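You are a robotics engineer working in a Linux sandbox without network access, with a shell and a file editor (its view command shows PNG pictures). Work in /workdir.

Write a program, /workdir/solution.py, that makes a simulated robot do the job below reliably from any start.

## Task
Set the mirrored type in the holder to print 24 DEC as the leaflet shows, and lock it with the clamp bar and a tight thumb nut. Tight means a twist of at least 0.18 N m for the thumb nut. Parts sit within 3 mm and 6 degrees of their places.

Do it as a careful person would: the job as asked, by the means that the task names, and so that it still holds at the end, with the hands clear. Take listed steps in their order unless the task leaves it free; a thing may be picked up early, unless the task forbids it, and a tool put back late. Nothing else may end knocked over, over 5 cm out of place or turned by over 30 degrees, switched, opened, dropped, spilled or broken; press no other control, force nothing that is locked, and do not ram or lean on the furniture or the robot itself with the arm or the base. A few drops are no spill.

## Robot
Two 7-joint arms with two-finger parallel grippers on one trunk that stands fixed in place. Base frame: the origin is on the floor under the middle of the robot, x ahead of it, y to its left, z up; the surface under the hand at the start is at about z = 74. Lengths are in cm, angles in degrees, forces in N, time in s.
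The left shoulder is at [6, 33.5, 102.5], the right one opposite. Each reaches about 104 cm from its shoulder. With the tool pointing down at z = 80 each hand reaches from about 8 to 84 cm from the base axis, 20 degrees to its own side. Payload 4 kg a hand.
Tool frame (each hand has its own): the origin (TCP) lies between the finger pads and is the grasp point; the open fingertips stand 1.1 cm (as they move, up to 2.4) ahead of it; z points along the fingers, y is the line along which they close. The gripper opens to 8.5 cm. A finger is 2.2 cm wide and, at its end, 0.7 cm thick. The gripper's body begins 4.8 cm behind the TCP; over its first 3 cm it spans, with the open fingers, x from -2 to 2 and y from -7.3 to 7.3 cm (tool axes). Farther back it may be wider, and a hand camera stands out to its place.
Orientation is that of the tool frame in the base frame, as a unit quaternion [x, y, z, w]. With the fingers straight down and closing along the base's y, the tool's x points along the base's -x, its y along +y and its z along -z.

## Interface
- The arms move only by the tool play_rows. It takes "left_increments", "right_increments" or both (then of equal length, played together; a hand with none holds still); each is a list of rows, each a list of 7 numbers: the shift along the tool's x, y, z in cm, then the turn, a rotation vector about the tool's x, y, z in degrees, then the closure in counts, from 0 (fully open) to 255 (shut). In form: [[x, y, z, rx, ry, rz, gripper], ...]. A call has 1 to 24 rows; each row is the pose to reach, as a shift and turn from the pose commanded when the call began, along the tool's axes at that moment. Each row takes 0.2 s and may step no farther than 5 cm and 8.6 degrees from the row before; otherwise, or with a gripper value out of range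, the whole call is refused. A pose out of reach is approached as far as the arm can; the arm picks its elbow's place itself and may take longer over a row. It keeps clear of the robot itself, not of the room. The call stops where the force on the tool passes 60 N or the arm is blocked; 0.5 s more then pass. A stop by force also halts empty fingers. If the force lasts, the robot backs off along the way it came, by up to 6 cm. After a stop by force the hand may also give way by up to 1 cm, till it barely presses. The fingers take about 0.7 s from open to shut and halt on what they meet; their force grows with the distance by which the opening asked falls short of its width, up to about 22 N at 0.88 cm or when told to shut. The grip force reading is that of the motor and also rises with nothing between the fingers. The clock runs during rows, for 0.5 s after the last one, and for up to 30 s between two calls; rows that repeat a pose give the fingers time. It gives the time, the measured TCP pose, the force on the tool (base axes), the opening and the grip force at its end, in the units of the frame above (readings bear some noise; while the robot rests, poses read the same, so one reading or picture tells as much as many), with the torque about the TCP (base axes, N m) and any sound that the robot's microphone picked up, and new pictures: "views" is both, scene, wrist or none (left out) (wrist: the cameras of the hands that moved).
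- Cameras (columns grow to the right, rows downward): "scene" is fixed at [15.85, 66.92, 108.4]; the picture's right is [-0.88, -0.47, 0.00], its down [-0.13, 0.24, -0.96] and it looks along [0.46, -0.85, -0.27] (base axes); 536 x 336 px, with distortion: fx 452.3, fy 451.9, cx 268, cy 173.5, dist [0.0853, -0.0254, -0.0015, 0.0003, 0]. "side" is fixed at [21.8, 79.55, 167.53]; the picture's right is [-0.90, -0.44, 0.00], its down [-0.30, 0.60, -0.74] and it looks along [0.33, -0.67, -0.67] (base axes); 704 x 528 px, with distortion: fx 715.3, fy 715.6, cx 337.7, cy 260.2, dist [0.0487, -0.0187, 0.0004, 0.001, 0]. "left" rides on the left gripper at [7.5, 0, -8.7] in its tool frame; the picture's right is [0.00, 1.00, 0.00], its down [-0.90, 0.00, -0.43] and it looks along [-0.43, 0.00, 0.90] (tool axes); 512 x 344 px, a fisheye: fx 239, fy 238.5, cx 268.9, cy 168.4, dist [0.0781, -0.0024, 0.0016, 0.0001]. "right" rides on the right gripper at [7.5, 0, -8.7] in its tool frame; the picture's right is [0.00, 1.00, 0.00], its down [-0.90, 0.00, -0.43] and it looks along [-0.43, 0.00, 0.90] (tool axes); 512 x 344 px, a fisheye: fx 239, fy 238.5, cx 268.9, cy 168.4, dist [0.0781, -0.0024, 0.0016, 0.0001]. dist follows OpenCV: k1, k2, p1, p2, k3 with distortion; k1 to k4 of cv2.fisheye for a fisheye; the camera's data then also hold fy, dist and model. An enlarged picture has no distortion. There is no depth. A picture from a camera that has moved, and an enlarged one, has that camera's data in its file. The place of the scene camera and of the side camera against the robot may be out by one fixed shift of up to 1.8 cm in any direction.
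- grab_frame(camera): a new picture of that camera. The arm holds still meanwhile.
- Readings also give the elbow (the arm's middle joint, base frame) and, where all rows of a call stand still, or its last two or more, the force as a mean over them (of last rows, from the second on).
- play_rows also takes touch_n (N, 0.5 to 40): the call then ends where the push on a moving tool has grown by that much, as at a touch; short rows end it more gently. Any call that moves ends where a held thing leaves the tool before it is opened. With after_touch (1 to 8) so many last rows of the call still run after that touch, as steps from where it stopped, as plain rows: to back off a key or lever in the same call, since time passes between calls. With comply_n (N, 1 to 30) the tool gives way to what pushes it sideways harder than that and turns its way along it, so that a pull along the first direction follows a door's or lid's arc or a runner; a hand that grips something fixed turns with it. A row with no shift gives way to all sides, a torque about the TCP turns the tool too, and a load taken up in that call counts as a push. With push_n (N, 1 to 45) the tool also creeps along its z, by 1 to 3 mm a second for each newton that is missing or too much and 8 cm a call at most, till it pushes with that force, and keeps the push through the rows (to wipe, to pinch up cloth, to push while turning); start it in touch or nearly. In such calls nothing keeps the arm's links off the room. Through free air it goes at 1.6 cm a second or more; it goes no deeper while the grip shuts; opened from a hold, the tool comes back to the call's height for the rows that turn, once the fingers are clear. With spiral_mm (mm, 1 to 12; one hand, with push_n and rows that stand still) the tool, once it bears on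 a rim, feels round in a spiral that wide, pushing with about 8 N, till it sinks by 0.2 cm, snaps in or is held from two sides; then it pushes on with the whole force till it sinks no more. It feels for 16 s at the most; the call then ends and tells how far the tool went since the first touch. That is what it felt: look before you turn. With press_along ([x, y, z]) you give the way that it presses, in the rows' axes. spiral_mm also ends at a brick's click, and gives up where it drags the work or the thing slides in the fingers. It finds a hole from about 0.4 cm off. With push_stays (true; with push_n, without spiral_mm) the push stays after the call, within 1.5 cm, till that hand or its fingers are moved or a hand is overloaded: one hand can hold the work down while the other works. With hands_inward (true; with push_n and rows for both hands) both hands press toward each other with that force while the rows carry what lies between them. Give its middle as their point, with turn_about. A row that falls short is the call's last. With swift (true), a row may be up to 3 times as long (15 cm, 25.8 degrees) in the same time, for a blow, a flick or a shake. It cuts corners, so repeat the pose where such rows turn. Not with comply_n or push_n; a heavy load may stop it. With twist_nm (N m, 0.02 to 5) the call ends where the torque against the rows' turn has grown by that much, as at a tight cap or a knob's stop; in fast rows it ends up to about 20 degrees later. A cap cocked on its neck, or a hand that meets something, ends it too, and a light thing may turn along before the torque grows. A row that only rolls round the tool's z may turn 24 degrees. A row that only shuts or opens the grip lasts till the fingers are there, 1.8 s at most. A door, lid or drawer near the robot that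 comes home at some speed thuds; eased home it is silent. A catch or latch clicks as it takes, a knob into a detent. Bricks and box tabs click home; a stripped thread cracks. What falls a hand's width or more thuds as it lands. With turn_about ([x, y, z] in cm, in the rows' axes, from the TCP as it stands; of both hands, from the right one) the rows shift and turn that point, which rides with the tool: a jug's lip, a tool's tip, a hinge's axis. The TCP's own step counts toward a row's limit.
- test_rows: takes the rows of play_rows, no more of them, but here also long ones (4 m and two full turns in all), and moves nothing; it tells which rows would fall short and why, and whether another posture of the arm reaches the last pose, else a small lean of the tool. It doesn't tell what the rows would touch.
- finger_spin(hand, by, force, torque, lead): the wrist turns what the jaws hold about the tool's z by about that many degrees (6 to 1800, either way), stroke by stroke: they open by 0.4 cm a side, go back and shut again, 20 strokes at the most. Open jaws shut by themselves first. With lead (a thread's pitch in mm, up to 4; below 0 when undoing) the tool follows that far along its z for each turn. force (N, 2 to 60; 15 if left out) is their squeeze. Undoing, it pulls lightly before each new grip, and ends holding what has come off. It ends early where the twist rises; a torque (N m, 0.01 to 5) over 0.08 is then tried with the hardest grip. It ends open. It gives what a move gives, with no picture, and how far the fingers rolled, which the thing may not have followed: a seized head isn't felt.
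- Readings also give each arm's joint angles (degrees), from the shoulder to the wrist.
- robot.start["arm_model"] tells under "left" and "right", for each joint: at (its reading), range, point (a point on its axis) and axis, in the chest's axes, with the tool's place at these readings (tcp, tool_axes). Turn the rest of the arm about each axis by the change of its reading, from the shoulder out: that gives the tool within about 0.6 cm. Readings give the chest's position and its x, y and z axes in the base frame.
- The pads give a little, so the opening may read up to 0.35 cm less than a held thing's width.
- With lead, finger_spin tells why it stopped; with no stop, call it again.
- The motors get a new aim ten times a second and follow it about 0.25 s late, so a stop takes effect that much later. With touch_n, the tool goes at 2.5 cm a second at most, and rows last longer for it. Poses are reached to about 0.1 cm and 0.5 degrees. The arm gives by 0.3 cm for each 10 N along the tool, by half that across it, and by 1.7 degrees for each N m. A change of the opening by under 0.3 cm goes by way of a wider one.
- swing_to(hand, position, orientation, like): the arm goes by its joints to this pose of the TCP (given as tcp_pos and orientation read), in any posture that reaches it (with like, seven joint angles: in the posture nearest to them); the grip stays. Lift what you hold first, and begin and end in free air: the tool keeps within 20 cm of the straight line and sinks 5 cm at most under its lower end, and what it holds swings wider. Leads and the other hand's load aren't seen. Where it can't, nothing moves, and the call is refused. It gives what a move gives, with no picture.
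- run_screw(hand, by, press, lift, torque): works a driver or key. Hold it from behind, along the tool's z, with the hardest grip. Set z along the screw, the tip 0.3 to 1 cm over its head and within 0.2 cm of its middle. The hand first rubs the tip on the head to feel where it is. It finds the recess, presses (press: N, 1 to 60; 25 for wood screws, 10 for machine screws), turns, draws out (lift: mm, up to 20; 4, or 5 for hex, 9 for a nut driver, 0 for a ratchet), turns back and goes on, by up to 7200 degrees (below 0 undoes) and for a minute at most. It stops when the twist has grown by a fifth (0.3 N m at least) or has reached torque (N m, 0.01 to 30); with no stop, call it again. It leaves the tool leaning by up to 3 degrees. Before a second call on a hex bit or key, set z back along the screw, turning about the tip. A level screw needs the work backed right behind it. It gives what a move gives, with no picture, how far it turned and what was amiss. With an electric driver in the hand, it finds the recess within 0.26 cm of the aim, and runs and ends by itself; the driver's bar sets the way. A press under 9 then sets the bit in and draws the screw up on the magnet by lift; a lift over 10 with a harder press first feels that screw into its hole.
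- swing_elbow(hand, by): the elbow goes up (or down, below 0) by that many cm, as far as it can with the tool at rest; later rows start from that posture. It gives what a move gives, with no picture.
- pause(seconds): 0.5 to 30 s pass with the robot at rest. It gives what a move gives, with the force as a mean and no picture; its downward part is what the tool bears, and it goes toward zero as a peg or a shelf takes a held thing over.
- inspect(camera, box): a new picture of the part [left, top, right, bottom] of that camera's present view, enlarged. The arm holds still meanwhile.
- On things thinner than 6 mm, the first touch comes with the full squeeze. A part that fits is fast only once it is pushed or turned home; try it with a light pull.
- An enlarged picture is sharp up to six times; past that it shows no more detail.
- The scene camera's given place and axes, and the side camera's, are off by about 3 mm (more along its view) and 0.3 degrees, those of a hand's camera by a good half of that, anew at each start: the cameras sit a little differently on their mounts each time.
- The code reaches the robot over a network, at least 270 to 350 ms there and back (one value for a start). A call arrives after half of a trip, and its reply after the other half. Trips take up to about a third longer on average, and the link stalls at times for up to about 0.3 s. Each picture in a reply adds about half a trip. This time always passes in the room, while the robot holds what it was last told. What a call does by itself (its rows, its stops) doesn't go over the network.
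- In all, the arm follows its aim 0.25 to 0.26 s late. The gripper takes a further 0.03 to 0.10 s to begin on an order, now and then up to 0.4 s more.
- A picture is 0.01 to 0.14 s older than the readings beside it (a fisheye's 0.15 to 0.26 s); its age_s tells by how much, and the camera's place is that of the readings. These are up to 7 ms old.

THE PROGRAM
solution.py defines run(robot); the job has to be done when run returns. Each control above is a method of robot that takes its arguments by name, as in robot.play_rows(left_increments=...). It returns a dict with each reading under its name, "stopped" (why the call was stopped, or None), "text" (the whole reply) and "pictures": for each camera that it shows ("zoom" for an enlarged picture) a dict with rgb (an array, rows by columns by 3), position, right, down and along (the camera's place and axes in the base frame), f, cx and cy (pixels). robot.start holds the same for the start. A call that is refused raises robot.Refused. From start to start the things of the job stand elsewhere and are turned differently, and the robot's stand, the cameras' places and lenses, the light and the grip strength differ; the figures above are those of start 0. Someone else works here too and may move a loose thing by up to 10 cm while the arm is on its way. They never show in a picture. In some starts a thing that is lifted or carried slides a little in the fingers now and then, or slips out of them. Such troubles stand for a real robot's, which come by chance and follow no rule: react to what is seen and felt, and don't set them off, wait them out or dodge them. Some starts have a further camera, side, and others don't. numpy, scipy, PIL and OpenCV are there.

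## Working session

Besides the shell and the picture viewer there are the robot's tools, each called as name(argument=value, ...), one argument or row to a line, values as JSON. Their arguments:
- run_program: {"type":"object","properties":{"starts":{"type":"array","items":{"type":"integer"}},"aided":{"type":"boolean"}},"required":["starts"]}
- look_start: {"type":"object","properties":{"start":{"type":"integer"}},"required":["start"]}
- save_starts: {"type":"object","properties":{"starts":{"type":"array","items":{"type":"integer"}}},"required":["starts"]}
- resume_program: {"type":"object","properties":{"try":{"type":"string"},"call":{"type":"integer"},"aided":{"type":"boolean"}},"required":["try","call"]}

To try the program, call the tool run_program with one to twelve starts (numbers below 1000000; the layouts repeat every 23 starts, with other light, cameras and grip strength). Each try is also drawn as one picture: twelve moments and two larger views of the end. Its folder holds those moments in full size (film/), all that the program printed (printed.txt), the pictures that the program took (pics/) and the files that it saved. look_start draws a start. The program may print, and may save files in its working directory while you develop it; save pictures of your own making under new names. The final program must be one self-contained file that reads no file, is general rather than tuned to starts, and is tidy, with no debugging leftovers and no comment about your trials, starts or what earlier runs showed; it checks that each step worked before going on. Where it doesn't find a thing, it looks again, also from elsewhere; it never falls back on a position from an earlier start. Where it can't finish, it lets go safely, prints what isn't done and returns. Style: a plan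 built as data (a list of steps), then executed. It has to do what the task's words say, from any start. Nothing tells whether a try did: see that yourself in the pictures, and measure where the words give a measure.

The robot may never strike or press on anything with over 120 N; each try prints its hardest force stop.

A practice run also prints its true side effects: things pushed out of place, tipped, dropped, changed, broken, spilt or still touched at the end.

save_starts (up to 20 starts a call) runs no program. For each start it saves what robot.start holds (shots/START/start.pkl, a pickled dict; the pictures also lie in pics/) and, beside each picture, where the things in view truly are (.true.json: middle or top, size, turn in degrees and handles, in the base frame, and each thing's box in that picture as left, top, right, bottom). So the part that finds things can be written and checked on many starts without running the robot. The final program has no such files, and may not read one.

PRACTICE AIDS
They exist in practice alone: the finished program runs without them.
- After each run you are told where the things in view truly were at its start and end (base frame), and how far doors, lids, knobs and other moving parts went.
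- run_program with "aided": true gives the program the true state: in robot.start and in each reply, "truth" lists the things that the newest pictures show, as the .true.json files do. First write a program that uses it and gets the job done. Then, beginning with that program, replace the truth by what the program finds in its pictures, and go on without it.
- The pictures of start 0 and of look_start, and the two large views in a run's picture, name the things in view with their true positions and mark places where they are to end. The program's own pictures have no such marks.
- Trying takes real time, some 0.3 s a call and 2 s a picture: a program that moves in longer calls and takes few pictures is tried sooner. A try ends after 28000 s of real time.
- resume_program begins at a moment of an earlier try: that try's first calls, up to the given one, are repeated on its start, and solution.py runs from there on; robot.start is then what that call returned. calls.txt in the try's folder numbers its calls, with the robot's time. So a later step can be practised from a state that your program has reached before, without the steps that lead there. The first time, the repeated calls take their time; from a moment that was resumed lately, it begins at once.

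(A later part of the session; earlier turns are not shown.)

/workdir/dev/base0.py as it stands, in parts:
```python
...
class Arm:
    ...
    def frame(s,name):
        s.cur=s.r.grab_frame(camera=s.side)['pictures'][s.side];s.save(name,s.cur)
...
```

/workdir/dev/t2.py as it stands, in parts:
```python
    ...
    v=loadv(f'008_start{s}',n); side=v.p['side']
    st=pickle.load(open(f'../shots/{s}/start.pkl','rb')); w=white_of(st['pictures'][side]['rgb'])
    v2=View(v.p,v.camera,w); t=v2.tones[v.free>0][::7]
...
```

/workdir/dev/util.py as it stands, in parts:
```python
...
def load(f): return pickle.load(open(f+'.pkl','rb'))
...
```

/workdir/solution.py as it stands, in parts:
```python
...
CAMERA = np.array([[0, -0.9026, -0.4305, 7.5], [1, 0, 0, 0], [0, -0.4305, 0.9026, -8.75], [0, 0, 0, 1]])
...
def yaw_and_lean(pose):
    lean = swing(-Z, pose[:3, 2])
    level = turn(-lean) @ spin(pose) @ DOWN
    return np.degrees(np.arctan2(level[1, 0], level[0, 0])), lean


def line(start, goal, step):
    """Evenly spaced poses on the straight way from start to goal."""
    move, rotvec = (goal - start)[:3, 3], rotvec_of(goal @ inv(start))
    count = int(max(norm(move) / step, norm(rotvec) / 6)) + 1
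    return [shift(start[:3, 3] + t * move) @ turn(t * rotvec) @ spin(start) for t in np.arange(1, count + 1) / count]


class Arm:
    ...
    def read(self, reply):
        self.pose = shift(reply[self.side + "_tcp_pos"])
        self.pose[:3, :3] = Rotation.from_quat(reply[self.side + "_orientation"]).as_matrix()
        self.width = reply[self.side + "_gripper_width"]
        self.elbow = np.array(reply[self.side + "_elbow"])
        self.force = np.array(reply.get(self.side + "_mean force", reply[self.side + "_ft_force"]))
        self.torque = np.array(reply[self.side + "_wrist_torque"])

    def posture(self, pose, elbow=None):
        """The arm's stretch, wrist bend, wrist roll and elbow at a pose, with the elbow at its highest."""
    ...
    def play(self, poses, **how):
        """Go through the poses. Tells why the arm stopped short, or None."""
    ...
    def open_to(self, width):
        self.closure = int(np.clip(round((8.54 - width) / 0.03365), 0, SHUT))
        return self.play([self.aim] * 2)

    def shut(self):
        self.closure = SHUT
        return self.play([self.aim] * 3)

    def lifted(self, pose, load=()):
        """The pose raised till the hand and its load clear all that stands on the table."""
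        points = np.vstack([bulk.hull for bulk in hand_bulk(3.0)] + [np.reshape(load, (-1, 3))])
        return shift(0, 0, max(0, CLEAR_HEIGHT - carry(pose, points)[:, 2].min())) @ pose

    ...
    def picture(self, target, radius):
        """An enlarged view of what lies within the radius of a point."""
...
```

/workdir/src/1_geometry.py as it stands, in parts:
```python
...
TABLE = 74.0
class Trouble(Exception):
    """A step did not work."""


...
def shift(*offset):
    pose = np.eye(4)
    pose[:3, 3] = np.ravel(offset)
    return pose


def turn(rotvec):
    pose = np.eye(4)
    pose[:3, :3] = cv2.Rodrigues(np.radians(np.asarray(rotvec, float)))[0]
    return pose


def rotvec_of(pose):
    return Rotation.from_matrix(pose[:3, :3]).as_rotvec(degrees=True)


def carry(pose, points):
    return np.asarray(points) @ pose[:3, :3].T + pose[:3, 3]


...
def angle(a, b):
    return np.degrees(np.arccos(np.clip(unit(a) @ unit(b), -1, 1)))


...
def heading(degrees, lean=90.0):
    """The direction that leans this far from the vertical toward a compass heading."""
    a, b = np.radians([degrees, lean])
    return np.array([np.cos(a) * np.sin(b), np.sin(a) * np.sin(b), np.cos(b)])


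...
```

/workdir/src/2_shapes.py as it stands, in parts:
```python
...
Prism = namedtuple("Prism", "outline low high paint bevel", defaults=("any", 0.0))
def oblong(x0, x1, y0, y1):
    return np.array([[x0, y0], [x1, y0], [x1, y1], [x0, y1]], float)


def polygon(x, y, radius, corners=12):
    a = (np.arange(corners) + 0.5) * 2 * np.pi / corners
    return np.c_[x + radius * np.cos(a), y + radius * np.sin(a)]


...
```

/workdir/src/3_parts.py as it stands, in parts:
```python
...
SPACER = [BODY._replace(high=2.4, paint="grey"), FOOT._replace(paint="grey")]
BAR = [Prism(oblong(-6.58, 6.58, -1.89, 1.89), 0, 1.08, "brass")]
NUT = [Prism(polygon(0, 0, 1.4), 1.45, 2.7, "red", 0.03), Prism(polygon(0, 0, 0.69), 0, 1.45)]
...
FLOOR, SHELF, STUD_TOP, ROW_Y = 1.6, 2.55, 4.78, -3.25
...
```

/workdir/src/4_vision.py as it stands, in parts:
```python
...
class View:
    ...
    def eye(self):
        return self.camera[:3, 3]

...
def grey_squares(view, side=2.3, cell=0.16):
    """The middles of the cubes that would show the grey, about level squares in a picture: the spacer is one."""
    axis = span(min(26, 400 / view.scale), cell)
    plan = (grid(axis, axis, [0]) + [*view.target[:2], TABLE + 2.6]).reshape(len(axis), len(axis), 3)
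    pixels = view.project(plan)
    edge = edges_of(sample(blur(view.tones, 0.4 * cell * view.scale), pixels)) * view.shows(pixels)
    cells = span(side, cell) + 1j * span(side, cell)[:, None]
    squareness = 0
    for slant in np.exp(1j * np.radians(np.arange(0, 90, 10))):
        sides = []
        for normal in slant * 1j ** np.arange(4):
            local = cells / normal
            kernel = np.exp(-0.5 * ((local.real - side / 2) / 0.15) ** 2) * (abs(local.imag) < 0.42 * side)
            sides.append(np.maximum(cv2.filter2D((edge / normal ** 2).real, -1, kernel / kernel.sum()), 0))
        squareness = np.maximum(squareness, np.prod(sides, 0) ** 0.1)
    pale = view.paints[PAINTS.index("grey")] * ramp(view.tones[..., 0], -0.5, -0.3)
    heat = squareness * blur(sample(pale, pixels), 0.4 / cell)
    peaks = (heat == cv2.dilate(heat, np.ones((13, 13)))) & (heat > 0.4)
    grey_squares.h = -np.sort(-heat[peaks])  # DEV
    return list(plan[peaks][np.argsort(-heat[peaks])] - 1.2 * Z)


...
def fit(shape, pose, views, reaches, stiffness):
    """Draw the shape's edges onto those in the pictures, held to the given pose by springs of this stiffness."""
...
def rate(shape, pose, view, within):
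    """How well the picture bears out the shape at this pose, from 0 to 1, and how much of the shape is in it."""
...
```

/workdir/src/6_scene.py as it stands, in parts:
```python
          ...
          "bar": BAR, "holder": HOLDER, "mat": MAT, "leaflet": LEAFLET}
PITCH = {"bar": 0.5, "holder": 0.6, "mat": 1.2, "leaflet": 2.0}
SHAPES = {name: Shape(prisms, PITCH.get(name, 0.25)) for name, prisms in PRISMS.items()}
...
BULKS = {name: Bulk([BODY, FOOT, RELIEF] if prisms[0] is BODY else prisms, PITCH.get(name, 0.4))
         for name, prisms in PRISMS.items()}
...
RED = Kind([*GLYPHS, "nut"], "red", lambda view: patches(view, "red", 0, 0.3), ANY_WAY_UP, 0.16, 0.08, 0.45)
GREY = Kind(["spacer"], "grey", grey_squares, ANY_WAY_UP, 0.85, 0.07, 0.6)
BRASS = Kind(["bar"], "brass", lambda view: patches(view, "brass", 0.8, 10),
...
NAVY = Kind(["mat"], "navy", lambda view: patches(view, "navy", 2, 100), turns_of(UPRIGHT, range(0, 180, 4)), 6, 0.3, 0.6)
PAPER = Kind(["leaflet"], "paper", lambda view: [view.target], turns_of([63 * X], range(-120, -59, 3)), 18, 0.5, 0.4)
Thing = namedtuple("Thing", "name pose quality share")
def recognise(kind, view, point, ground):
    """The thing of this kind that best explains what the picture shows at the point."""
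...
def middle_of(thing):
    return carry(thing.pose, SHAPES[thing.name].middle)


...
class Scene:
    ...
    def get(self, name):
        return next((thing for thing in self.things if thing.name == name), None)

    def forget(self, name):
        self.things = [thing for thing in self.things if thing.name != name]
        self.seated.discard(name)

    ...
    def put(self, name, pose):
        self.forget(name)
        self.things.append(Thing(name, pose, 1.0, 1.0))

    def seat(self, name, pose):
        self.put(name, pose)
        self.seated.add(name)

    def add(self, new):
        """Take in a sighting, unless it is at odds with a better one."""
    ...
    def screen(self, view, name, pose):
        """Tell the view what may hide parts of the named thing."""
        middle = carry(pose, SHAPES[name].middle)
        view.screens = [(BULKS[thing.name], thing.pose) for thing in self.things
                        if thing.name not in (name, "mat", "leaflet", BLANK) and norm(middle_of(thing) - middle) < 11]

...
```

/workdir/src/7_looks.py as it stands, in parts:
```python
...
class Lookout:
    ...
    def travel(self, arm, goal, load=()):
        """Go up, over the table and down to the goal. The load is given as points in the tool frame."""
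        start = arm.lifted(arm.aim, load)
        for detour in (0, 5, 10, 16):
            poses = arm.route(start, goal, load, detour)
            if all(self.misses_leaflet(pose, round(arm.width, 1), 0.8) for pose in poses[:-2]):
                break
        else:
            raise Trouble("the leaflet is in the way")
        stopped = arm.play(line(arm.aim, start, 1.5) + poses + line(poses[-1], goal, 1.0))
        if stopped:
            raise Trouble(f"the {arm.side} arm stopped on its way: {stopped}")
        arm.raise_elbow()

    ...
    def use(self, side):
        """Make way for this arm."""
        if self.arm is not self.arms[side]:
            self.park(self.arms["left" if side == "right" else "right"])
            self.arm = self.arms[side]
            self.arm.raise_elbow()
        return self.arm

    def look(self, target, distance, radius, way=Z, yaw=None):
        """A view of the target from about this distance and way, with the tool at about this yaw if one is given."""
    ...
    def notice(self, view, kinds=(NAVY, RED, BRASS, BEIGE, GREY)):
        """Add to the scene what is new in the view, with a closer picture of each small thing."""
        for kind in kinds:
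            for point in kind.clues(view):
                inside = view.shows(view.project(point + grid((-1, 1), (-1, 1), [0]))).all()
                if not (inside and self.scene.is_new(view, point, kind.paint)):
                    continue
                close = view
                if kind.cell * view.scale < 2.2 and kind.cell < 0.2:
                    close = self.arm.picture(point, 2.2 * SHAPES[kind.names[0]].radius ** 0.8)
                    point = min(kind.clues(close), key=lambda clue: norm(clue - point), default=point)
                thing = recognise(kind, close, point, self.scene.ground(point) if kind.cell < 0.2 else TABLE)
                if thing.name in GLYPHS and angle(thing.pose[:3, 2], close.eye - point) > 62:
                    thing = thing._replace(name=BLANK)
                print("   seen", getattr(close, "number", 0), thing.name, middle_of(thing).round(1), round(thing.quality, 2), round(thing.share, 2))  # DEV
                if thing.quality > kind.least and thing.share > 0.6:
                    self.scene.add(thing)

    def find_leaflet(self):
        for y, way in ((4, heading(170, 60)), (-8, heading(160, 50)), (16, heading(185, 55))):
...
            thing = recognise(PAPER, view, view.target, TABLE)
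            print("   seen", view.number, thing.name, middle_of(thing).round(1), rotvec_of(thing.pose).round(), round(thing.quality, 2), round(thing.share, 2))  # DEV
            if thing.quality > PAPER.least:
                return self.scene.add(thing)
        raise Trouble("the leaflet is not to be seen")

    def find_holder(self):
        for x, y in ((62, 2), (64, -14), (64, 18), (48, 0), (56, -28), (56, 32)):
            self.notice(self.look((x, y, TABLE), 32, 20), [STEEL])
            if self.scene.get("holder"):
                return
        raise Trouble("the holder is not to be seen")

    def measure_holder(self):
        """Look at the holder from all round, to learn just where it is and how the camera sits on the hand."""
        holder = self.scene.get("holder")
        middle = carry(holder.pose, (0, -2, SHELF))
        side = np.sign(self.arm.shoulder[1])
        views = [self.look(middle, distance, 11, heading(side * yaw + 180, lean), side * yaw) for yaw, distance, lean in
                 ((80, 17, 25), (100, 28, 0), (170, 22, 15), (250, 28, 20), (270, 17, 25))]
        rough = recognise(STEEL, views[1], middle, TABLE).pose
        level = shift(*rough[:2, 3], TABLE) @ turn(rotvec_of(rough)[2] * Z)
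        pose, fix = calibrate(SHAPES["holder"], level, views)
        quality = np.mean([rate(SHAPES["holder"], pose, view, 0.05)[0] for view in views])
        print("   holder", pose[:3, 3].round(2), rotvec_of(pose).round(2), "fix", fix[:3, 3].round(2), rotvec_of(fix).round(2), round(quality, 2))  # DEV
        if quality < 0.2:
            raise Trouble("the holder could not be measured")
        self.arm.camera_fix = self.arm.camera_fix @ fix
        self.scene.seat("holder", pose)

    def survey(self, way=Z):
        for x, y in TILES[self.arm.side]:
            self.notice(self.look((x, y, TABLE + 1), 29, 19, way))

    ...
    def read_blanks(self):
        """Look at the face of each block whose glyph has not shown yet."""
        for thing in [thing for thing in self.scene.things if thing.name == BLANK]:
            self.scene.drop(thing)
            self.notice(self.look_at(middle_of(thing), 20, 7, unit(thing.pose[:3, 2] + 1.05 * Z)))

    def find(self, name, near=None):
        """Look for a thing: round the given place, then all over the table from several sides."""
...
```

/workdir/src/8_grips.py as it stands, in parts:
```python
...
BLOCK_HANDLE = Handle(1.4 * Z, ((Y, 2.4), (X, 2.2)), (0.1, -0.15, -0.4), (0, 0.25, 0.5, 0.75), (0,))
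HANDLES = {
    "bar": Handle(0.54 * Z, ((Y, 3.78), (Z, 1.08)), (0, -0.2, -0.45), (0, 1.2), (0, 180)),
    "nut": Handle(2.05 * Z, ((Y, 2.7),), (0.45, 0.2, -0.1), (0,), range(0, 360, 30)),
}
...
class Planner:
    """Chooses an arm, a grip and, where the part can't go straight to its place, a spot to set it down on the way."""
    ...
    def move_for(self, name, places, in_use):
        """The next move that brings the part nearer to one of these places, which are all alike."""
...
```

```bash
cd /workdir && python - <<'EOF'
s=open('src/4_vision.py').read()
s=s.replace("    grey_squares.h = -np.sort(-heat[peaks])  # DEV\n","").replace("(heat > 0.4)","(heat > 0.63)")
open('src/4_vision.py','w').write(s)
s=open('src/6_scene.py').read()
s=s.replace("0.85, 0.07, 0.6)","0.85, 0.07, 0.65)").replace('"bar": 0.5,','"bar": 0.35,').replace("18, 0.5, 0.4)","18, 0.5, 0.3)")
open('src/6_scene.py','w').write(s)
s=open('src/3_parts.py').read()
s=s.replace('''BAR = [Prism(oblong(-6.58, 6.58, -1.89, 1.89), 0, 1.08, "brass")]''','''BAR = [Prism(oblong(-6.58, 6.58, -1.89, 1.89), 0, 1.08, "brass")] + [Prism(polygon(x, 0, 0.36), 1, 1.1) for x in (-5, 0, 5)]''')
s=s.replace('''Prism(polygon(0, 0, 0.69), 0, 1.45)]''','''Prism(polygon(0, 0, 0.69), 0, 1.45),
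       Prism(polygon(0, 0, 0.35), 2.6, 2.72)]''')
open('src/3_parts.py','w').write(s)
s=open('src/1_geometry.py').read()
s=s.replace('''    """A step did not work."""
''','''    """The job can't go on."""


class Mishap(Trouble):
    """A step went wrong in a way that another try may mend."""
''')
open('src/1_geometry.py','w').write(s)
s=open('src/7_looks.py').read()
a=s.index('    def find_leaflet');b=s.index('    def find_holder')
s=s[:a]+'''    def find_leaflet(self):
        for y, way in ((4, heading(170, 60)), (-8, heading(160, 50)), (16, heading(185, 55))):
            view = self.look((86, y, 87), 44, 36, way)
            thing = recognise(PAPER, view, view.target, TABLE)
            print("   seen", view.number, thing.name, middle_of(thing).round(1), rotvec_of(thing.pose).round(), round(thing.quality, 2), round(thing.share, 2))  # DEV
            if thing.quality > PAPER.least:
                self.scene.add(thing)
            if thing.quality > 1.5 * PAPER.least:
                break
        if not self.scene.get("leaflet"):
            raise Trouble("the leaflet is not to be seen")

'''+s[b:]
s=s.replace('''        for kind in kinds:
            for point in kind.clues(view):
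''','''        for kind in kinds:
            for point in kind.clues(view):
                if kind is GREY and self.scene.get("spacer") and self.scene.get("spacer").share > 0.9:
                    break
''')
s=s.replace('''        self.scene.seat("holder", pose)''','''        self.scene.seat("holder", (pose + holder.pose) / 2 if "holder" in self.scene.seated else pose)''')
s=s.replace("if quality < 0.2:","if quality < 0.5:")
s=s.replace('''        stopped = arm.play(line(arm.aim, start, 1.5) + poses + line(poses[-1], goal, 1.0))
        if stopped:
            raise Trouble(''','''        stopped = arm.play(line(arm.aim, start, 1.5) + poses + line(poses[-1], goal, 1.0))
        if stopped:
            raise Mishap(''')
open('src/7_looks.py','w').write(s)
EOF
cat > src/9_job.py <<'EOF'
# ---------------------------------------------------------------- handling

Load = namedtuple("Load", "name pose width")
REACHES = (0.4, 0.3, 0.2, 0.12, 0.08, 0.06)
END_WALL, BAR_DROP = 6.715, 1.45


class Setter(Lookout):
    """Takes the parts, one by one, to their places in the holder."""

    def __init__(self, robot):
        super().__init__(robot)
        self.robot = robot
        self.planner = Planner(self.arms, self.scene)
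        self.load = None

    @property
    def holder(self):
        return self.scene.get("holder").pose

    def track(self, name, guesses, views, stiffness=np.zeros((6, 6))):
        """The best fit of a part to the views, starting from each of the guesses."""
        shape, things = SHAPES[name], []
        for view in views:
            self.scene.screen(view, name, guesses[0])
        for guess in guesses:
            pose = fit(shape, guess, views, REACHES, stiffness)
            things.append(Thing(name, pose, *np.mean([rate(shape, pose, view, 0.05) for view in views], 0)))
        return max(things, key=lambda thing: thing.quality)

    def measure(self, name, hover):
        """Fix a part's pose from two sides, ending at the hover pose. Tells whether it is still about where it was."""
        thing, arm = self.scene.get(name), self.arm
        middle, radius = middle_of(thing), SHAPES[name].radius + 1.5
        way = Z if angle(carry(hover, CAMERA[:3, 3]) - middle, Z) > 18 else -hover[:3, 2]
        views = [self.look(middle, 15 + radius, radius, way, yaw_and_lean(hover)[0])]
        self.travel(arm, hover)
        views.append(arm.picture(middle, radius))
        turns = (0,) if name in HANDLES else (0, 90, 180, 270)
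        found = self.track(name, [thing.pose @ turn(degrees * Z) for degrees in turns], views)
        print("   measure", name, views[0].number, middle_of(found).round(2), "moved", (middle_of(found) - middle).round(2), rotvec_of(inv(thing.pose) @ found.pose).round(), "q", round(found.quality, 2), round(found.share, 2))  # DEV
        self.scene.forget(name)
        if found.quality < 0.45:
            self.notice(views[1])
            self.find(name, middle)
            return False
        self.scene.put(name, found.pose)
        return True

    def approach(self, name, places):
        """Bring a hand over the part, look at it afresh, and give the move to make from there."""
        for _ in range(6):
            self.find(name)
            move = self.planner.move_for(name, places, self.arm.side)
            arm = self.use(move.side)
            hover = arm.lifted(self.grasp_of(name, move) @ shift(0, 0, -3))
            if self.measure(name, hover):
                move = self.planner.move_for(name, places, arm.side)
                miss = inv(hover) @ arm.lifted(self.grasp_of(name, move) @ shift(0, 0, -3))
                if move.side == arm.side and norm(miss[:3, 3]) < 3 and norm(rotvec_of(miss)) < 35:
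                    return move
        raise Trouble(f"{name} could not be measured")

    def grasp_of(self, name, move):
        return self.scene.get(name).pose @ move.symmetry @ move.grip.tool

    def pick(self, name, move):
        arm, grasp = self.arm, self.grasp_of(name, move)
        print("   pick", name, move.side, "final" if move.final else "stage", "tool", move.grip.tool[:3, 3].round(2), "lean", round(angle(move.grip.tool[:3, 2], -Z)), "cost", move.grip.cost, "open", move.opening, "yaw", round(yaw_and_lean(grasp)[0]), np.round(arm.posture(grasp)[:3]))  # DEV
        arm.open_to(move.opening)
        if arm.move(grasp @ shift(0, 0, -3), 0.8, touch_n=8) or arm.move(grasp, 0.3, touch_n=6):
            raise Mishap(f"the fingers met something on their way to {name}")
        arm.shut()
        pose = inv(arm.pose) @ self.scene.get(name).pose @ move.symmetry
        core = HANDLES.get(name, BLOCK_HANDLE).core
        planned = inv(move.grip.tool)
        self.load = Load(name, shift((carry(pose, core) - carry(planned, core)) * [1, 0, 1]) @ planned, move.grip.width)
        print("   shut", arm.width, "arm error", (arm.pose - grasp)[:3, 3].round(2), arm.force)  # DEV
        self.check_hold()
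        self.scene.forget(name)
        self.regard()
        self.rise(0.5)
        self.check_hold()

    def check_hold(self):
        if not -0.5 < self.arm.width - self.load.width < 0.3:
            name, self.load = self.load.name, None
            raise Mishap(f"{name} is not in the fingers")

    def outline(self):
        """The corners of what the hand holds, in the tool frame."""
        return carry(self.load.pose, BULKS[self.load.name].hull) if self.load else ()

    def rise(self, step):
        self.arm.move(self.arm.lifted(self.arm.aim, self.outline()), step)

    def regard(self):
        """See how the part sits in the fingers now. It can slide and turn in the plane of the pads."""
        arm, (name, held, width) = self.arm, self.load
        shape = SHAPES[name]
        view = arm.picture(carry(arm.pose @ held, shape.middle), shape.radius + 1.2)
        axes = np.kron(np.eye(2), arm.pose[:3, :3])
        stiffness = axes @ np.diag([0.3, 30, 0.3, 300, 1, 300]) @ axes.T
        found = self.track(name, [arm.pose @ held], [view], stiffness)
        print("   in hand", view.number, (carry(inv(arm.pose) @ found.pose, shape.middle) - carry(held, shape.middle)).round(2), rotvec_of(inv(arm.pose) @ found.pose @ inv(held)).round(1), "q", round(found.quality, 2), round(found.share, 2), "w", arm.width)  # DEV
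        self.load = Load(name, inv(arm.pose) @ found.pose, width)

    def bring(self, goal):
        """Carry the part to just over a goal, and see how it sits in the fingers there."""
        self.travel(self.arm, self.arm.lifted(goal @ inv(self.load.pose), self.outline()), self.outline())
        self.check_hold()
        self.regard()

    def feed(self, goal, step, force):
        """Move the part toward a pose till it touches. Gives what is left of the way, in that pose's axes."""
        stopped = self.arm.move(goal @ inv(self.load.pose), step, touch_n=force)
        self.check_hold()
        left = (inv(goal) @ self.arm.pose @ self.load.pose)[:3, 3]
        print("   feed", (inv(self.holder) @ goal)[:3, 3].round(2), "left", left.round(2), "F", (self.arm.force @ self.holder[:3, :3]).round(1), stopped and stopped[:30])  # DEV
        return left

    def release(self, spare):
        arm, (name, held, width) = self.arm, self.load
        self.scene.put(name, arm.pose @ held)
        self.load = None
        arm.open_to(width + spare)
        self.rise(0.5)
        arm.open_to(8.5)

    def set_down(self, goal):
        self.bring(goal)
        self.feed(shift(0, 0, 0.6) @ goal, 0.5, 4)
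        self.feed(shift(0, 0, -0.6) @ goal, 0.15, 3)
        self.release(1.2)

    def lay_type(self, place):
        """Lower a block into the channel a little short of its place, then slide it up to its neighbour."""
        last = (inv(self.holder) @ place)[0, 3] < 3 - END_WALL - 1
        entry = place @ shift(-0.15 if last else -0.35, 0, 0)
        self.bring(entry)
        self.feed(entry @ shift(0, 0, 3.3), 0.4, 4)
        self.feed(entry @ shift(0, 0, 1.3), 0.3, 4)
        if self.feed(entry @ shift(0, 0, -0.3), 0.15, 8)[2] > 0.6:
            raise Mishap(f"{self.load.name} did not go down into the channel")
        here = self.arm.aim @ self.load.pose
        self.feed(here @ shift(0.55, 0, 0.05), 0.1, 2.5)
        self.release(0.5)

    def lay_bar(self, place):
        self.bring(place)
        self.feed(place @ shift(0, 0, 2.6), 0.3, 4)
        if self.feed(place @ shift(0, 0, BAR_DROP - 0.4), 0.12, 3)[2] > 0.85:
            raise Mishap("the bar did not go over the stud")
        self.release(0.6)

    def is_seated(self, name, places):
        if not self.measure(name, self.arm.aim):
            return False
        pose = self.scene.get(name).pose
        misses = [inv(place) @ pose @ turn(degrees * Z) for place in places for degrees in HANDLES.get(name, BLOCK_HANDLE).symmetries]
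        miss = min(misses, key=lambda miss: norm(rotvec_of(miss)))
        print("   seat", name, miss[:3, 3].round(2), rotvec_of(miss).round(1))  # DEV
        if norm(miss[:3, 3]) < 0.27 and norm(rotvec_of(miss)) < 4:
            self.scene.seat(name, pose)
        return name in self.scene.seated

    def fetch(self, name, places):
        """Get the part into a hand with a grip that suits one of its places. Gives that place."""
        for _ in range(5):
            move = self.approach(name, places)
            self.pick(name, move)
            if move.final:
                return move.goal
            self.set_down(move.goal)
        raise Trouble(f"no grip on {name} suits its place")

    def set_type(self, name, slot):
        place = self.holder @ shift(END_WALL - 1.1 - 2.2 * slot, ROW_Y, FLOOR)
        self.lay_type(self.fetch(name, [place]))
        if not self.is_seated(name, [place]):
            raise Mishap(f"{name} is not in its place")

    def set_bar(self):
        place = self.holder @ shift(0, 0, SHELF)
        self.fetch("bar", [shift(0, 0, BAR_DROP) @ place])
        self.lay_bar(place)
        if not self.is_seated("bar", [place]):
            raise Mishap("the bar is not in its place")

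    def get_ready(self):
        self.use("left")
        self.look((50, 15, TABLE), 30, 19)
        self.find_leaflet()
        self.find_holder()
        self.measure_holder()
        self.survey()
        self.use("right")
        self.look((50, -15, TABLE), 30, 19)
        self.measure_holder()
        self.survey()
        self.read_blanks()
EOF
cat > dev/run1.py <<'EOF'
import builtins, traceback
def print(*a):
    s=' '.join(str(x) for x in a); open('log.txt','a').write(s+'\n')
    if not s.startswith('   seen'): builtins.print(s)
def run(robot):
    np.set_printoptions(suppress=True,linewidth=200)
    c=Setter(robot)
    try:
        c.get_ready()
        for i,n in enumerate(['2','4','spacer','D','E','C']): c.set_type(n,i)
        c.set_bar()
    except Trouble as t: print('TROUBLE',t)
    _pk.dump(dict(things=[tuple(t) for t in c.scene.things],seated=c.scene.seated,side=c.arm.side,arms={s:{k:v for k,v in a.__dict__.items() if k not in('robot',)} for s,a in c.arms.items()}),open('scene.pkl','wb'))
    print(_time.process_time())
EOF
dev/build.sh dev/run1.py; cd dev; cat > t10.py <<'EOF'
from lib import *
np.set_printoptions(suppress=True,linewidth=200)
class R: pass
for s in (2,4):
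    r=R(); r.start=pickle.load(open(f'../shots/{s}/start.pkl','rb')); c=Setter(r)
    c.scene.things=[Thing(*t) for t in pickle.load(open(f'../runs/010_start{s}/scene.pkl','rb'))]; c.scene.seated={'holder'}
    if s==4: c.scene.put('spacer',shift(71.5,-22,75.6)@turn(-89*Z)@turn(-20*Y)@shift(0,-.3,-1.2))
    H=c.holder
    for i,n in enumerate(['2','4','spacer','D','E','C','bar','nut']):
        P=[H@shift(END_WALL-1.1-2.2*i,ROW_Y,FLOOR)] if i<6 else [H@shift(0,0,SHELF+BAR_DROP)] if i==6 else [H@shift(0,0,SHELF+1.08)@turn(a*Z) for a in range(0,360,30)]
        for k in range(3):
            t=time.time(); m=c.planner.move_for(n,P,'left'); g=c.grasp_of(n,m)
            print(s,n,m.side,m.final,m.grip.tool[:3,3].round(2),'lean in part',round(angle(m.grip.tool[:3,2],-Z)),'world',round(angle(g[:3,2],-Z)),round(angle((m.goal@m.grip.tool)[:3,2],-Z)),m.grip.width,m.grip.cost,m.opening,m.goal[:3,3].round(1),'%.1fs'%(time.time()-t))
            if m.final: c.scene.seat(n,m.goal@shift(0,0,-BAR_DROP*(i==6))); break
            c.scene.put(n,m.goal)
EOF
python t10.py
```

```text
2 2 right True [0.   0.   3.69] lean in part 0 world 0 0 2.4 0 4.4 [63.4  2.  75.6] 0.4s
2 4 right True [-0.25  0.    3.69] lean in part 0 world 0 0 2.4 2.0 4.4 [63.4  4.2 75.6] 0.4s
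2 spacer left True [-0.25  0.    3.69] lean in part 0 world 8 0 2.4 2.0 3.0 [63.4  6.4 75.6] 0.4s
2 D left True [-0.25  0.    3.69] lean in part 0 world 0 0 2.4 2.0 4.4 [63.4  8.6 75.6] 0.4s
2 E left True [-0.25  0.    3.69] lean in part 0 world 0 0 2.4 2.0 4.4 [63.4 10.8 75.6] 0.4s
2 C left True [-0.25  0.    3.69] lean in part 0 world 0 0 2.4 2.0 4.4 [63.4 13.  75.6] 0.4s
2 bar left True [0.68 0.   2.92] lean in part 16 world 16 16 3.78 6 5.779999999999999 [66.6  7.6 78. ] 0.3s
2 nut right False [0.   0.   3.98] lean in part 0 world 1 0 2.7 0 4.7 [47.  0. 74.] 0.4s
2 nut left True [0.   0.   3.98] lean in part 0 world 0 0 2.7 0 4.7 [66.6  7.6 77.6] 0.0s
4 2 right True [0.   0.   3.69] lean in part 0 world 0 0 2.4 0 4.4 [ 68.6 -13.1  75.6] 0.2s
4 4 right True [-0.25  0.    3.69] lean in part 0 world 2 0 2.4 2.0 4.4 [ 68.6 -10.9  75.6] 0.2s
4 spacer right True [-0.09  0.    3.81] lean in part 16 world 4 16 2.4 6.0 4.4 [68.6 -8.7 75.6] 0.2s
4 D right False [1.97 0.   3.52] lean in part 58 world 33 58 2.4 18.0 4.4 [46.7 -0.2 74. ] 0.9s
4 D right True [-0.25  0.    3.69] lean in part 0 world 0 0 2.4 2.0 4.4 [68.6 -6.5 75.6] 0.2s
4 E left True [-0.6   0.    3.88] lean in part 8 world 7 8 2.4 8.0 4.4 [68.6 -4.3 75.6] 0.3s
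4 C left True [-0.25  0.    3.69] lean in part 0 world 1 0 2.4 2.0 4.4 [68.6 -2.1 75.6] 0.2s
4 bar left False [0.76 0.   3.  ] lean in part 45 world 45 45 3.78 9.6 4.9799999999999995 [47.  0. 74.] 0.5s
4 bar right True [0.   0.   3.02] lean in part 0 world 0 0 3.78 6 5.779999999999999 [71.8 -7.5 78. ] 0.1s
4 nut right True [0.   0.   3.98] lean in part 0 world 14 0 2.7 0 4.7 [71.8 -7.5 77.6] 0.0s
```

```bash
cd /workdir; ls; wc -l src/* dev/*; cat dev/build.sh; cat dev/hook.py dev/run1.py
```

```text
dev
mont.py
pics
runs
shots
solution.py
src
start0
tmp
   80 src/1_geometry.py
  131 src/2_shapes.py
   75 src/3_parts.py
  257 src/4_vision.py
  153 src/5_arm.py
  138 src/6_scene.py
  156 src/7_looks.py
  105 src/8_grips.py
  201 src/9_job.py
   40 dev/base0.py
    2 dev/build.sh
   27 dev/geo.py
   52 dev/geo1.py
   19 dev/hook.py
   28 dev/lib.py
    0 dev/lib_patch.py
   14 dev/run1.py
    6 dev/run_survey.py
   11 dev/sheet.py
   16 dev/t.py
    7 dev/t1.py
   15 dev/t10.py
   16 dev/t2.py
   11 dev/t3.py
    9 dev/t4.py
    9 dev/t5.py
   11 dev/t6.py
   19 dev/t7.py
   11 dev/t8.py
   10 dev/t9.py
   19 dev/util.py
 1648 total
#!/bin/bash
cd /workdir; cat src/[1-9]*.py dev/hook.py $1 > solution.py; python -c "import ast;ast.parse(open('solution.py').read())"


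# ---- development hooks
import pickle as _pk, time as _time
_n = [0]
_picture = Arm.picture
def _saving(self, target, radius):
    real = self.robot
    class Tap:
        def inspect(s, **k):
            s.r = real.inspect(**k); return s.r
    self.robot = tap = Tap()
    try: view = _picture(self, target, radius)
    finally: self.robot = real
    p = dict(tap.r['pictures']['zoom']); _n[0] += 1
    p.update(camera=view.camera, side=self.side, pose=self.pose, width=self.width, white=self.white, fix=self.camera_fix, target=target, radius=radius, free=np.packbits(view.free), rgb=cv2.imencode('.png', p['rgb'])[1])
    _pk.dump(p, open('v%03d.pkl' % _n[0], 'wb')); view.number = _n[0]
    return view
Arm.picture = _saving
import builtins, traceback
def print(*a):
    s=' '.join(str(x) for x in a); open('log.txt','a').write(s+'\n')
    if not s.startswith('   seen'): builtins.print(s)
def run(robot):
    np.set_printoptions(suppress=True,linewidth=200)
    c=Setter(robot)
    try:
        c.get_ready()
        for i,n in enumerate(['2','4','spacer','D','E','C']): c.set_type(n,i)
        c.set_bar()
    except Trouble as t: print('TROUBLE',t)
    _pk.dump(dict(things=[tuple(t) for t in c.scene.things],seated=c.scene.seated,side=c.arm.side,arms={s:{k:v for k,v in a.__dict__.items() if k not in('robot',)} for s,a in c.arms.items()}),open('scene.pkl','wb'))
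    print(_time.process_time())
```

```bash
cd /workdir; cat src/1_geometry.py src/2_shapes.py src/3_parts.py
```

```text
"""Set the date type 24 DEC in its holder and lock it with the clamp bar and the thumb nut.

Lengths are in cm and angles in degrees. A pose is a 4 x 4 matrix in the base frame.
"""
from collections import namedtuple
from functools import lru_cache
from itertools import product

import cv2
import numpy as np
from numpy.linalg import inv, norm
from scipy.spatial.transform import Rotation

X, Y, Z = np.eye(3)
TABLE = 74.0


class Trouble(Exception):
    """The job can't go on."""


class Mishap(Trouble):
    """A step went wrong in a way that another try may mend."""


# ---------------------------------------------------------------- geometry

def shift(*offset):
    pose = np.eye(4)
    pose[:3, 3] = np.ravel(offset)
    return pose


def turn(rotvec):
    pose = np.eye(4)
    pose[:3, :3] = cv2.Rodrigues(np.radians(np.asarray(rotvec, float)))[0]
    return pose


def rotvec_of(pose):
    return Rotation.from_matrix(pose[:3, :3]).as_rotvec(degrees=True)


def carry(pose, points):
    return np.asarray(points) @ pose[:3, :3].T + pose[:3, 3]


def unit(v):
    return v / np.maximum(norm(v, axis=-1, keepdims=True), 1e-9)


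def angle(a, b):
    return np.degrees(np.arccos(np.clip(unit(a) @ unit(b), -1, 1)))


def swing(a, b):
    """The rotation vector of the shortest turn that takes direction a to b."""
    return unit(np.cross(a, b)) * angle(a, b)


def heading(degrees, lean=90.0):
    """The direction that leans this far from the vertical toward a compass heading."""
    a, b = np.radians([degrees, lean])
    return np.array([np.cos(a) * np.sin(b), np.sin(a) * np.sin(b), np.cos(b)])


def spin(pose):
    """A pose's turn alone."""
    return shift(-pose[:3, 3]) @ pose


def grid(*axes):
    return np.stack(np.meshgrid(*axes, indexing="ij"), -1).reshape(-1, len(axes))


def span(half, step):
    n = int(round(half / step))
    return np.arange(-n, n + 1) * step


# ---------------------------------------------------------------- shapes

PAINTS = ("beige", "red", "brass", "grey", "dark", "navy", "paper", "any")
Prism = namedtuple("Prism", "outline low high paint bevel", defaults=("any", 0.0))


def oblong(x0, x1, y0, y1):
    return np.array([[x0, y0], [x1, y0], [x1, y1], [x0, y1]], float)


def polygon(x, y, radius, corners=12):
    a = (np.arange(corners) + 0.5) * 2 * np.pi / corners
    return np.c_[x + radius * np.cos(a), y + radius * np.sin(a)]


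def stroke(a, b, radius):
    a, b = np.array(a), np.array(b)
    arc = np.arctan2(*(b - a)[::-1]) + np.radians([-90, -45, 0, 45, 90])
    cap = radius * np.c_[np.cos(arc), np.sin(arc)]
    return np.vstack([b + cap, a - cap])


class Solid:
    """A union of convex prisms."""

    def __init__(self, prisms):
        self.prisms = prisms
        self.corners = [np.array([[*p, z] for z in (q.low, q.high) for p in q.outline]) for q in prisms]
        self.planes = np.zeros((len(prisms), max(len(q.outline) for q in prisms) + 2, 4))
        for planes, q in zip(self.planes, prisms):
            along = unit(np.roll(q.outline, -1, 0) - q.outline)
            out = np.c_[along[:, 1], -along[:, 0], 0 * along[:, 0]]
            planes[:] = 0, 0, 1, -q.high
            planes[-1] = 0, 0, -1, q.low
            planes[:len(out)] = np.c_[out, -(out[:, :2] * q.outline).sum(1)]
        self.hull = np.vstack(self.corners)
        self.middle = (self.hull.min(0) + self.hull.max(0)) / 2
        self.radius = norm(self.hull - self.middle, axis=1).max()

    def _heights(self, points):
        flat = self.planes.reshape(-1, 4)
        return (points @ flat[:, :3].T + flat[:, 3]).reshape(len(points), *self.planes.shape[:2])

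    def gaps(self, points):
        """How far each point lies outside each prism."""
        return self._heights(points).max(2)

    def hides(self, points, eye):
        start = self._heights(points)
        rate = self._heights(eye[None]) - start
        crossing = -start / np.where(abs(rate) < 1e-9, 1e-9, rate)
        enter = np.where(rate < 0, crossing, 0).max(2)
        leave = np.where(rate >= 0, crossing, 1).min(2)
        return (enter < leave).any(1)

    def rims(self, pitch):
        """Points along all edges, with the normals of the two faces that meet there."""
        rows = []
        for index, (q, planes, corners) in enumerate(zip(self.prisms, self.planes, self.corners)):
            n = len(q.outline)
            for i in range(n):
                j, side = (i + 1) % n, planes[i, :3]
                for a, b, other in ((i, j, -Z), (n + i, n + j, Z), (j, n + j, planes[j, :3])):
                    count = int(norm(corners[b] - corners[a]) / pitch + (0.618 * (i + 1)) % 1)
                    for t in (np.arange(count) + 0.5) / max(count, 1):
                        rows.append([*(corners[a] + t * (corners[b] - corners[a])), *side, *other, index])
        rows = np.array(rows)
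        return rows[:, :3], rows[:, 3:6], rows[:, 6:9], rows[:, 9].astype(int)


class Shape(Solid):
    """A solid with the edges and the painted spots by which it is told in a picture."""

    def __init__(self, prisms, pitch):
        super().__init__(prisms)
        paints = np.array([PAINTS.index(q.paint) for q in prisms])
        points, first, second, owner = self.rims(pitch)
        self.smooth = (first * second).sum(1) > 0.6
        bare, real = [], np.zeros(len(points), bool)
        for face, other in ((first, second), (second, first)):
            over = self.gaps(points + 0.01 * (face + other))
            under = self.gaps(points + 0.01 * (other - face)).min(1)
            bare.append(self.gaps(points + 0.01 * (face - other * ~self.smooth[:, None])).min(1) > 0)
            other_paint = (over.min(1) < 0) & (paints[over.argmin(1)] != paints[owner])
            real |= bare[-1] & (other_paint | (over.min(1) > 0) & ((under > 0) | self.smooth))
        self.points, self.smooth = points[real], self.smooth[real]
        self.normals = np.stack([first, second], 1)[real]
        self.bare = np.stack(bare, 1)[real]
        self.bevel = np.array([q.bevel for q in prisms])[owner][real]
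        self.red = (paints == PAINTS.index("red"))[owner][real]
        self.spots, self.spot_normals, self.spot_paints = self._spots(paints, pitch)

    def _spots(self, paints, pitch):
        rows, rng = [], np.random.default_rng(0)
        for q, planes, corners, paint in zip(self.prisms, self.planes, self.corners, paints):
            n = len(q.outline)
            faces = [(corners[[i, (i + 1) % n, n + (i + 1) % n, n + i]], planes[i, :3]) for i in range(n)]
            for face, normal in faces + [(corners[:n], -Z), (corners[n:], Z)]:
                middle = face.mean(0)
                a, b = face - middle, np.roll(face, -1, 0) - middle
                areas = norm(np.cross(a, b), axis=1) / 2
                count = int(areas.sum() / pitch ** 2 * (1.0 if q.paint == "red" else 0.5) + 0.3)
                k = rng.choice(len(face), count, p=areas / areas.sum())
                t, r = rng.random((2, count, 1))
                spots = middle + 0.9 * np.sqrt(r) * (t * a[k] + (1 - t) * b[k]) + 0.01 * normal
                rows += [[*p, *normal, paint] for p in spots if q.paint != "any"]
        rows = np.array(rows).reshape(-1, 7)
        rows = rows[self.gaps(rows[:, :3]).min(1) > 0]
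        return rows[:, :3], rows[:, 3:6], rows[:, 6].astype(int)

    def edges_from(self, eye):
        """The edge points that show from this eye, their outward directions, and which of them border red."""
        sight = unit(eye - self.points)
        facing = np.einsum("ijk,ik->ij", self.normals, sight)
        outline = facing.prod(1) < 0
        shown = ((facing > 0.02) & self.bare).any(1) & (outline | ~(self.smooth | self.red))
        normals, sight, facing = self.normals[shown], sight[shown], facing[shown]
        corner = normals.sum(1)
        outward = unit(np.cross(np.cross(normals[:, 0], normals[:, 1]), sight))
        outward[(outward * corner).sum(1) < 0] *= -1
        bulge = np.where(outline[shown, None], outward, unit(corner))
        points = self.points[shown] + self.bevel[shown, None] * (bulge - corner)
        free = ~self.hides(self.points[shown] + 0.02 * ((facing > 0)[:, :, None] * normals).sum(1), eye)
        return points[free], outward[free], self.red[shown][free]

    def spots_from(self, eye):
        shown = (unit(eye - self.spots) * self.spot_normals).sum(1) > 0.2
        shown[shown] = ~self.hides(self.spots[shown], eye)
        return self.spots[shown], self.spot_paints[shown]


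# The mirrored glyphs as lines, seen from above with the block's foot at the top.
GLYPHS = {
    "2": [[(0.6, 0.58), (0.36, 0.92), (-0.3, 0.92), (-0.6, 0.58), (-0.6, 0.2), (0.6, -0.72), (0.6, -0.92),
           (-0.6, -0.92)]],
    "4": [[(-0.37, -0.92), (-0.37, 0.92), (0.6, -0.35), (-0.65, -0.35)]],
    "5": [[(-0.58, 0.92), (0.48, 0.92), (0.53, 0.18), (-0.27, 0.18), (-0.6, -0.12), (-0.6, -0.6), (-0.27, -0.92),
           (0.33, -0.92), (0.6, -0.68)]],
    "6": [[(-0.48, 0.92), (0.12, 0.92), (0.6, 0.35), (0.6, -0.6), (0.27, -0.92), (-0.27, -0.92), (-0.6, -0.6),
           (-0.6, -0.18), (-0.27, 0.12), (0.6, 0.12)]],
    "A": [[(-0.6, -0.92), (0, 0.92), (0.6, -0.92)], [(-0.4, -0.4), (0.4, -0.4)]],
    "C": [[(-0.6, 0.63), (-0.27, 0.92), (0.26, 0.92), (0.6, 0.5), (0.6, -0.5), (0.26, -0.92), (-0.27, -0.92),
           (-0.6, -0.63)]],
    "D": [[(0.6, 0.92), (-0.05, 0.92), (-0.6, 0.45), (-0.6, -0.45), (-0.05, -0.92), (0.6, -0.92), (0.6, 0.92)]],
    "E": [[(-0.6, 0.92), (0.6, 0.92), (0.6, -0.92), (-0.6, -0.92)], [(0.6, 0), (-0.36, 0)]],
    "N": [[(-0.6, 0.92), (-0.6, -0.92), (0.6, 0.92), (0.6, -0.92)]],
}
BODY = Prism(oblong(-1.1, 1.1, -1.2, 1.2), 0, 2.8, "beige", 0.1)
FOOT = Prism(oblong(-1.05, 1.05, 1.0, 1.8), 0, 0.92, "beige", 0.1)
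SPACER = [BODY._replace(high=2.4, paint="grey"), FOOT._replace(paint="grey")]
BAR = [Prism(oblong(-6.58, 6.58, -1.89, 1.89), 0, 1.08, "brass")] + [Prism(polygon(x, 0, 0.36), 1, 1.1) for x in (-5, 0, 5)]
NUT = [Prism(polygon(0, 0, 1.4), 1.45, 2.7, "red", 0.03), Prism(polygon(0, 0, 0.69), 0, 1.45),
       Prism(polygon(0, 0, 0.35), 2.6, 2.72)]
MAT = [Prism(oblong(-9.5, 9.5, -7.5, 7.5), 0, 0.6, "navy")]
LEAFLET = [Prism(oblong(-21, 21, 0, 29.7), -0.3, 0, "paper")]

# The holder's frame lies on the table under the stud, with x along the row and y toward the back.
FLOOR, SHELF, STUD_TOP, ROW_Y = 1.6, 2.55, 4.78, -3.25
HOLDER = [
    Prism(oblong(-7.96, 7.96, -5.62, -4.6), 0, SHELF, "dark"),
    Prism(oblong(-7.96, 7.96, -1.25, 1.77), 0, SHELF, "dark"),
    Prism(oblong(-7.96, -6.78, -4.6, -1.25), 0, SHELF, "dark"),
    Prism(oblong(6.78, 7.96, -4.6, -1.25), 0, SHELF, "dark"),
    Prism(oblong(-6.78, 6.78, -4.6, -1.25), 0, FLOOR, "dark"),
    Prism(oblong(-10.2, 10.2, -3.1, -0.72), 0, 0.26, "dark"),
    Prism(polygon(0, 0, 0.3), SHELF, STUD_TOP, "any", 0.1),
    Prism(polygon(-5, 0, 0.3), SHELF, 3.15, "any", 0.1),
    Prism(polygon(5, 0, 0.3), SHELF, 3.15, "any", 0.1),
]


def type_block(glyph):
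    lines = [pair for line in GLYPHS[glyph] for pair in zip(line, line[1:])]
    return [BODY, FOOT] + [Prism(stroke(a, b, 0.15), 2.8, 3.0, "red") for a, b in lines]


def tip_ahead(width):
    """How far the fingertips stand ahead of the TCP at this opening."""
    return np.sqrt(32.66 - (width / 2 - 0.6) ** 2) - 3.29


class Bulk(Solid):
    """A solid with points on its edges, for telling how near it comes to another."""

    def __init__(self, prisms, pitch):
        super().__init__(prisms)
        self.skin = np.vstack([self.hull, self.rims(pitch)[0]])


@lru_cache(None)
def hand_bulk(width):
    """The fingers, and the rest of the hand, in the tool frame."""
    inner, tip = width / 2, tip_ahead(width)

    def pair(half, near, far, low, high):
        return [Prism(oblong(-half, half, *sorted((s * near, s * far))), low, high) for s in (-1, 1)]

    fingers = pair(1.1, inner, inner + 0.7, tip - 3.8, tip) + pair(0.75, inner + 0.7, inner + 1.35, tip - 3.8, tip - 0.55)
    rest = pair(1.45, inner, inner + 3.1, tip - 6, tip - 3.8) + [
        Prism(oblong(-2, 2, -7.4, 7.4), -10.5, -3.6),
        Prism(polygon(0, 0, 4.6, 8), -31, -10.3),
        Prism(oblong(-5.4, -2.8, -1.9, 1.9), -15, -8.4),
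        Prism(oblong(4, 10.2, -2.5, 2.5), -24, -8.3)]
    return Bulk(fingers, 0.4), Bulk(rest, 2.5)
```

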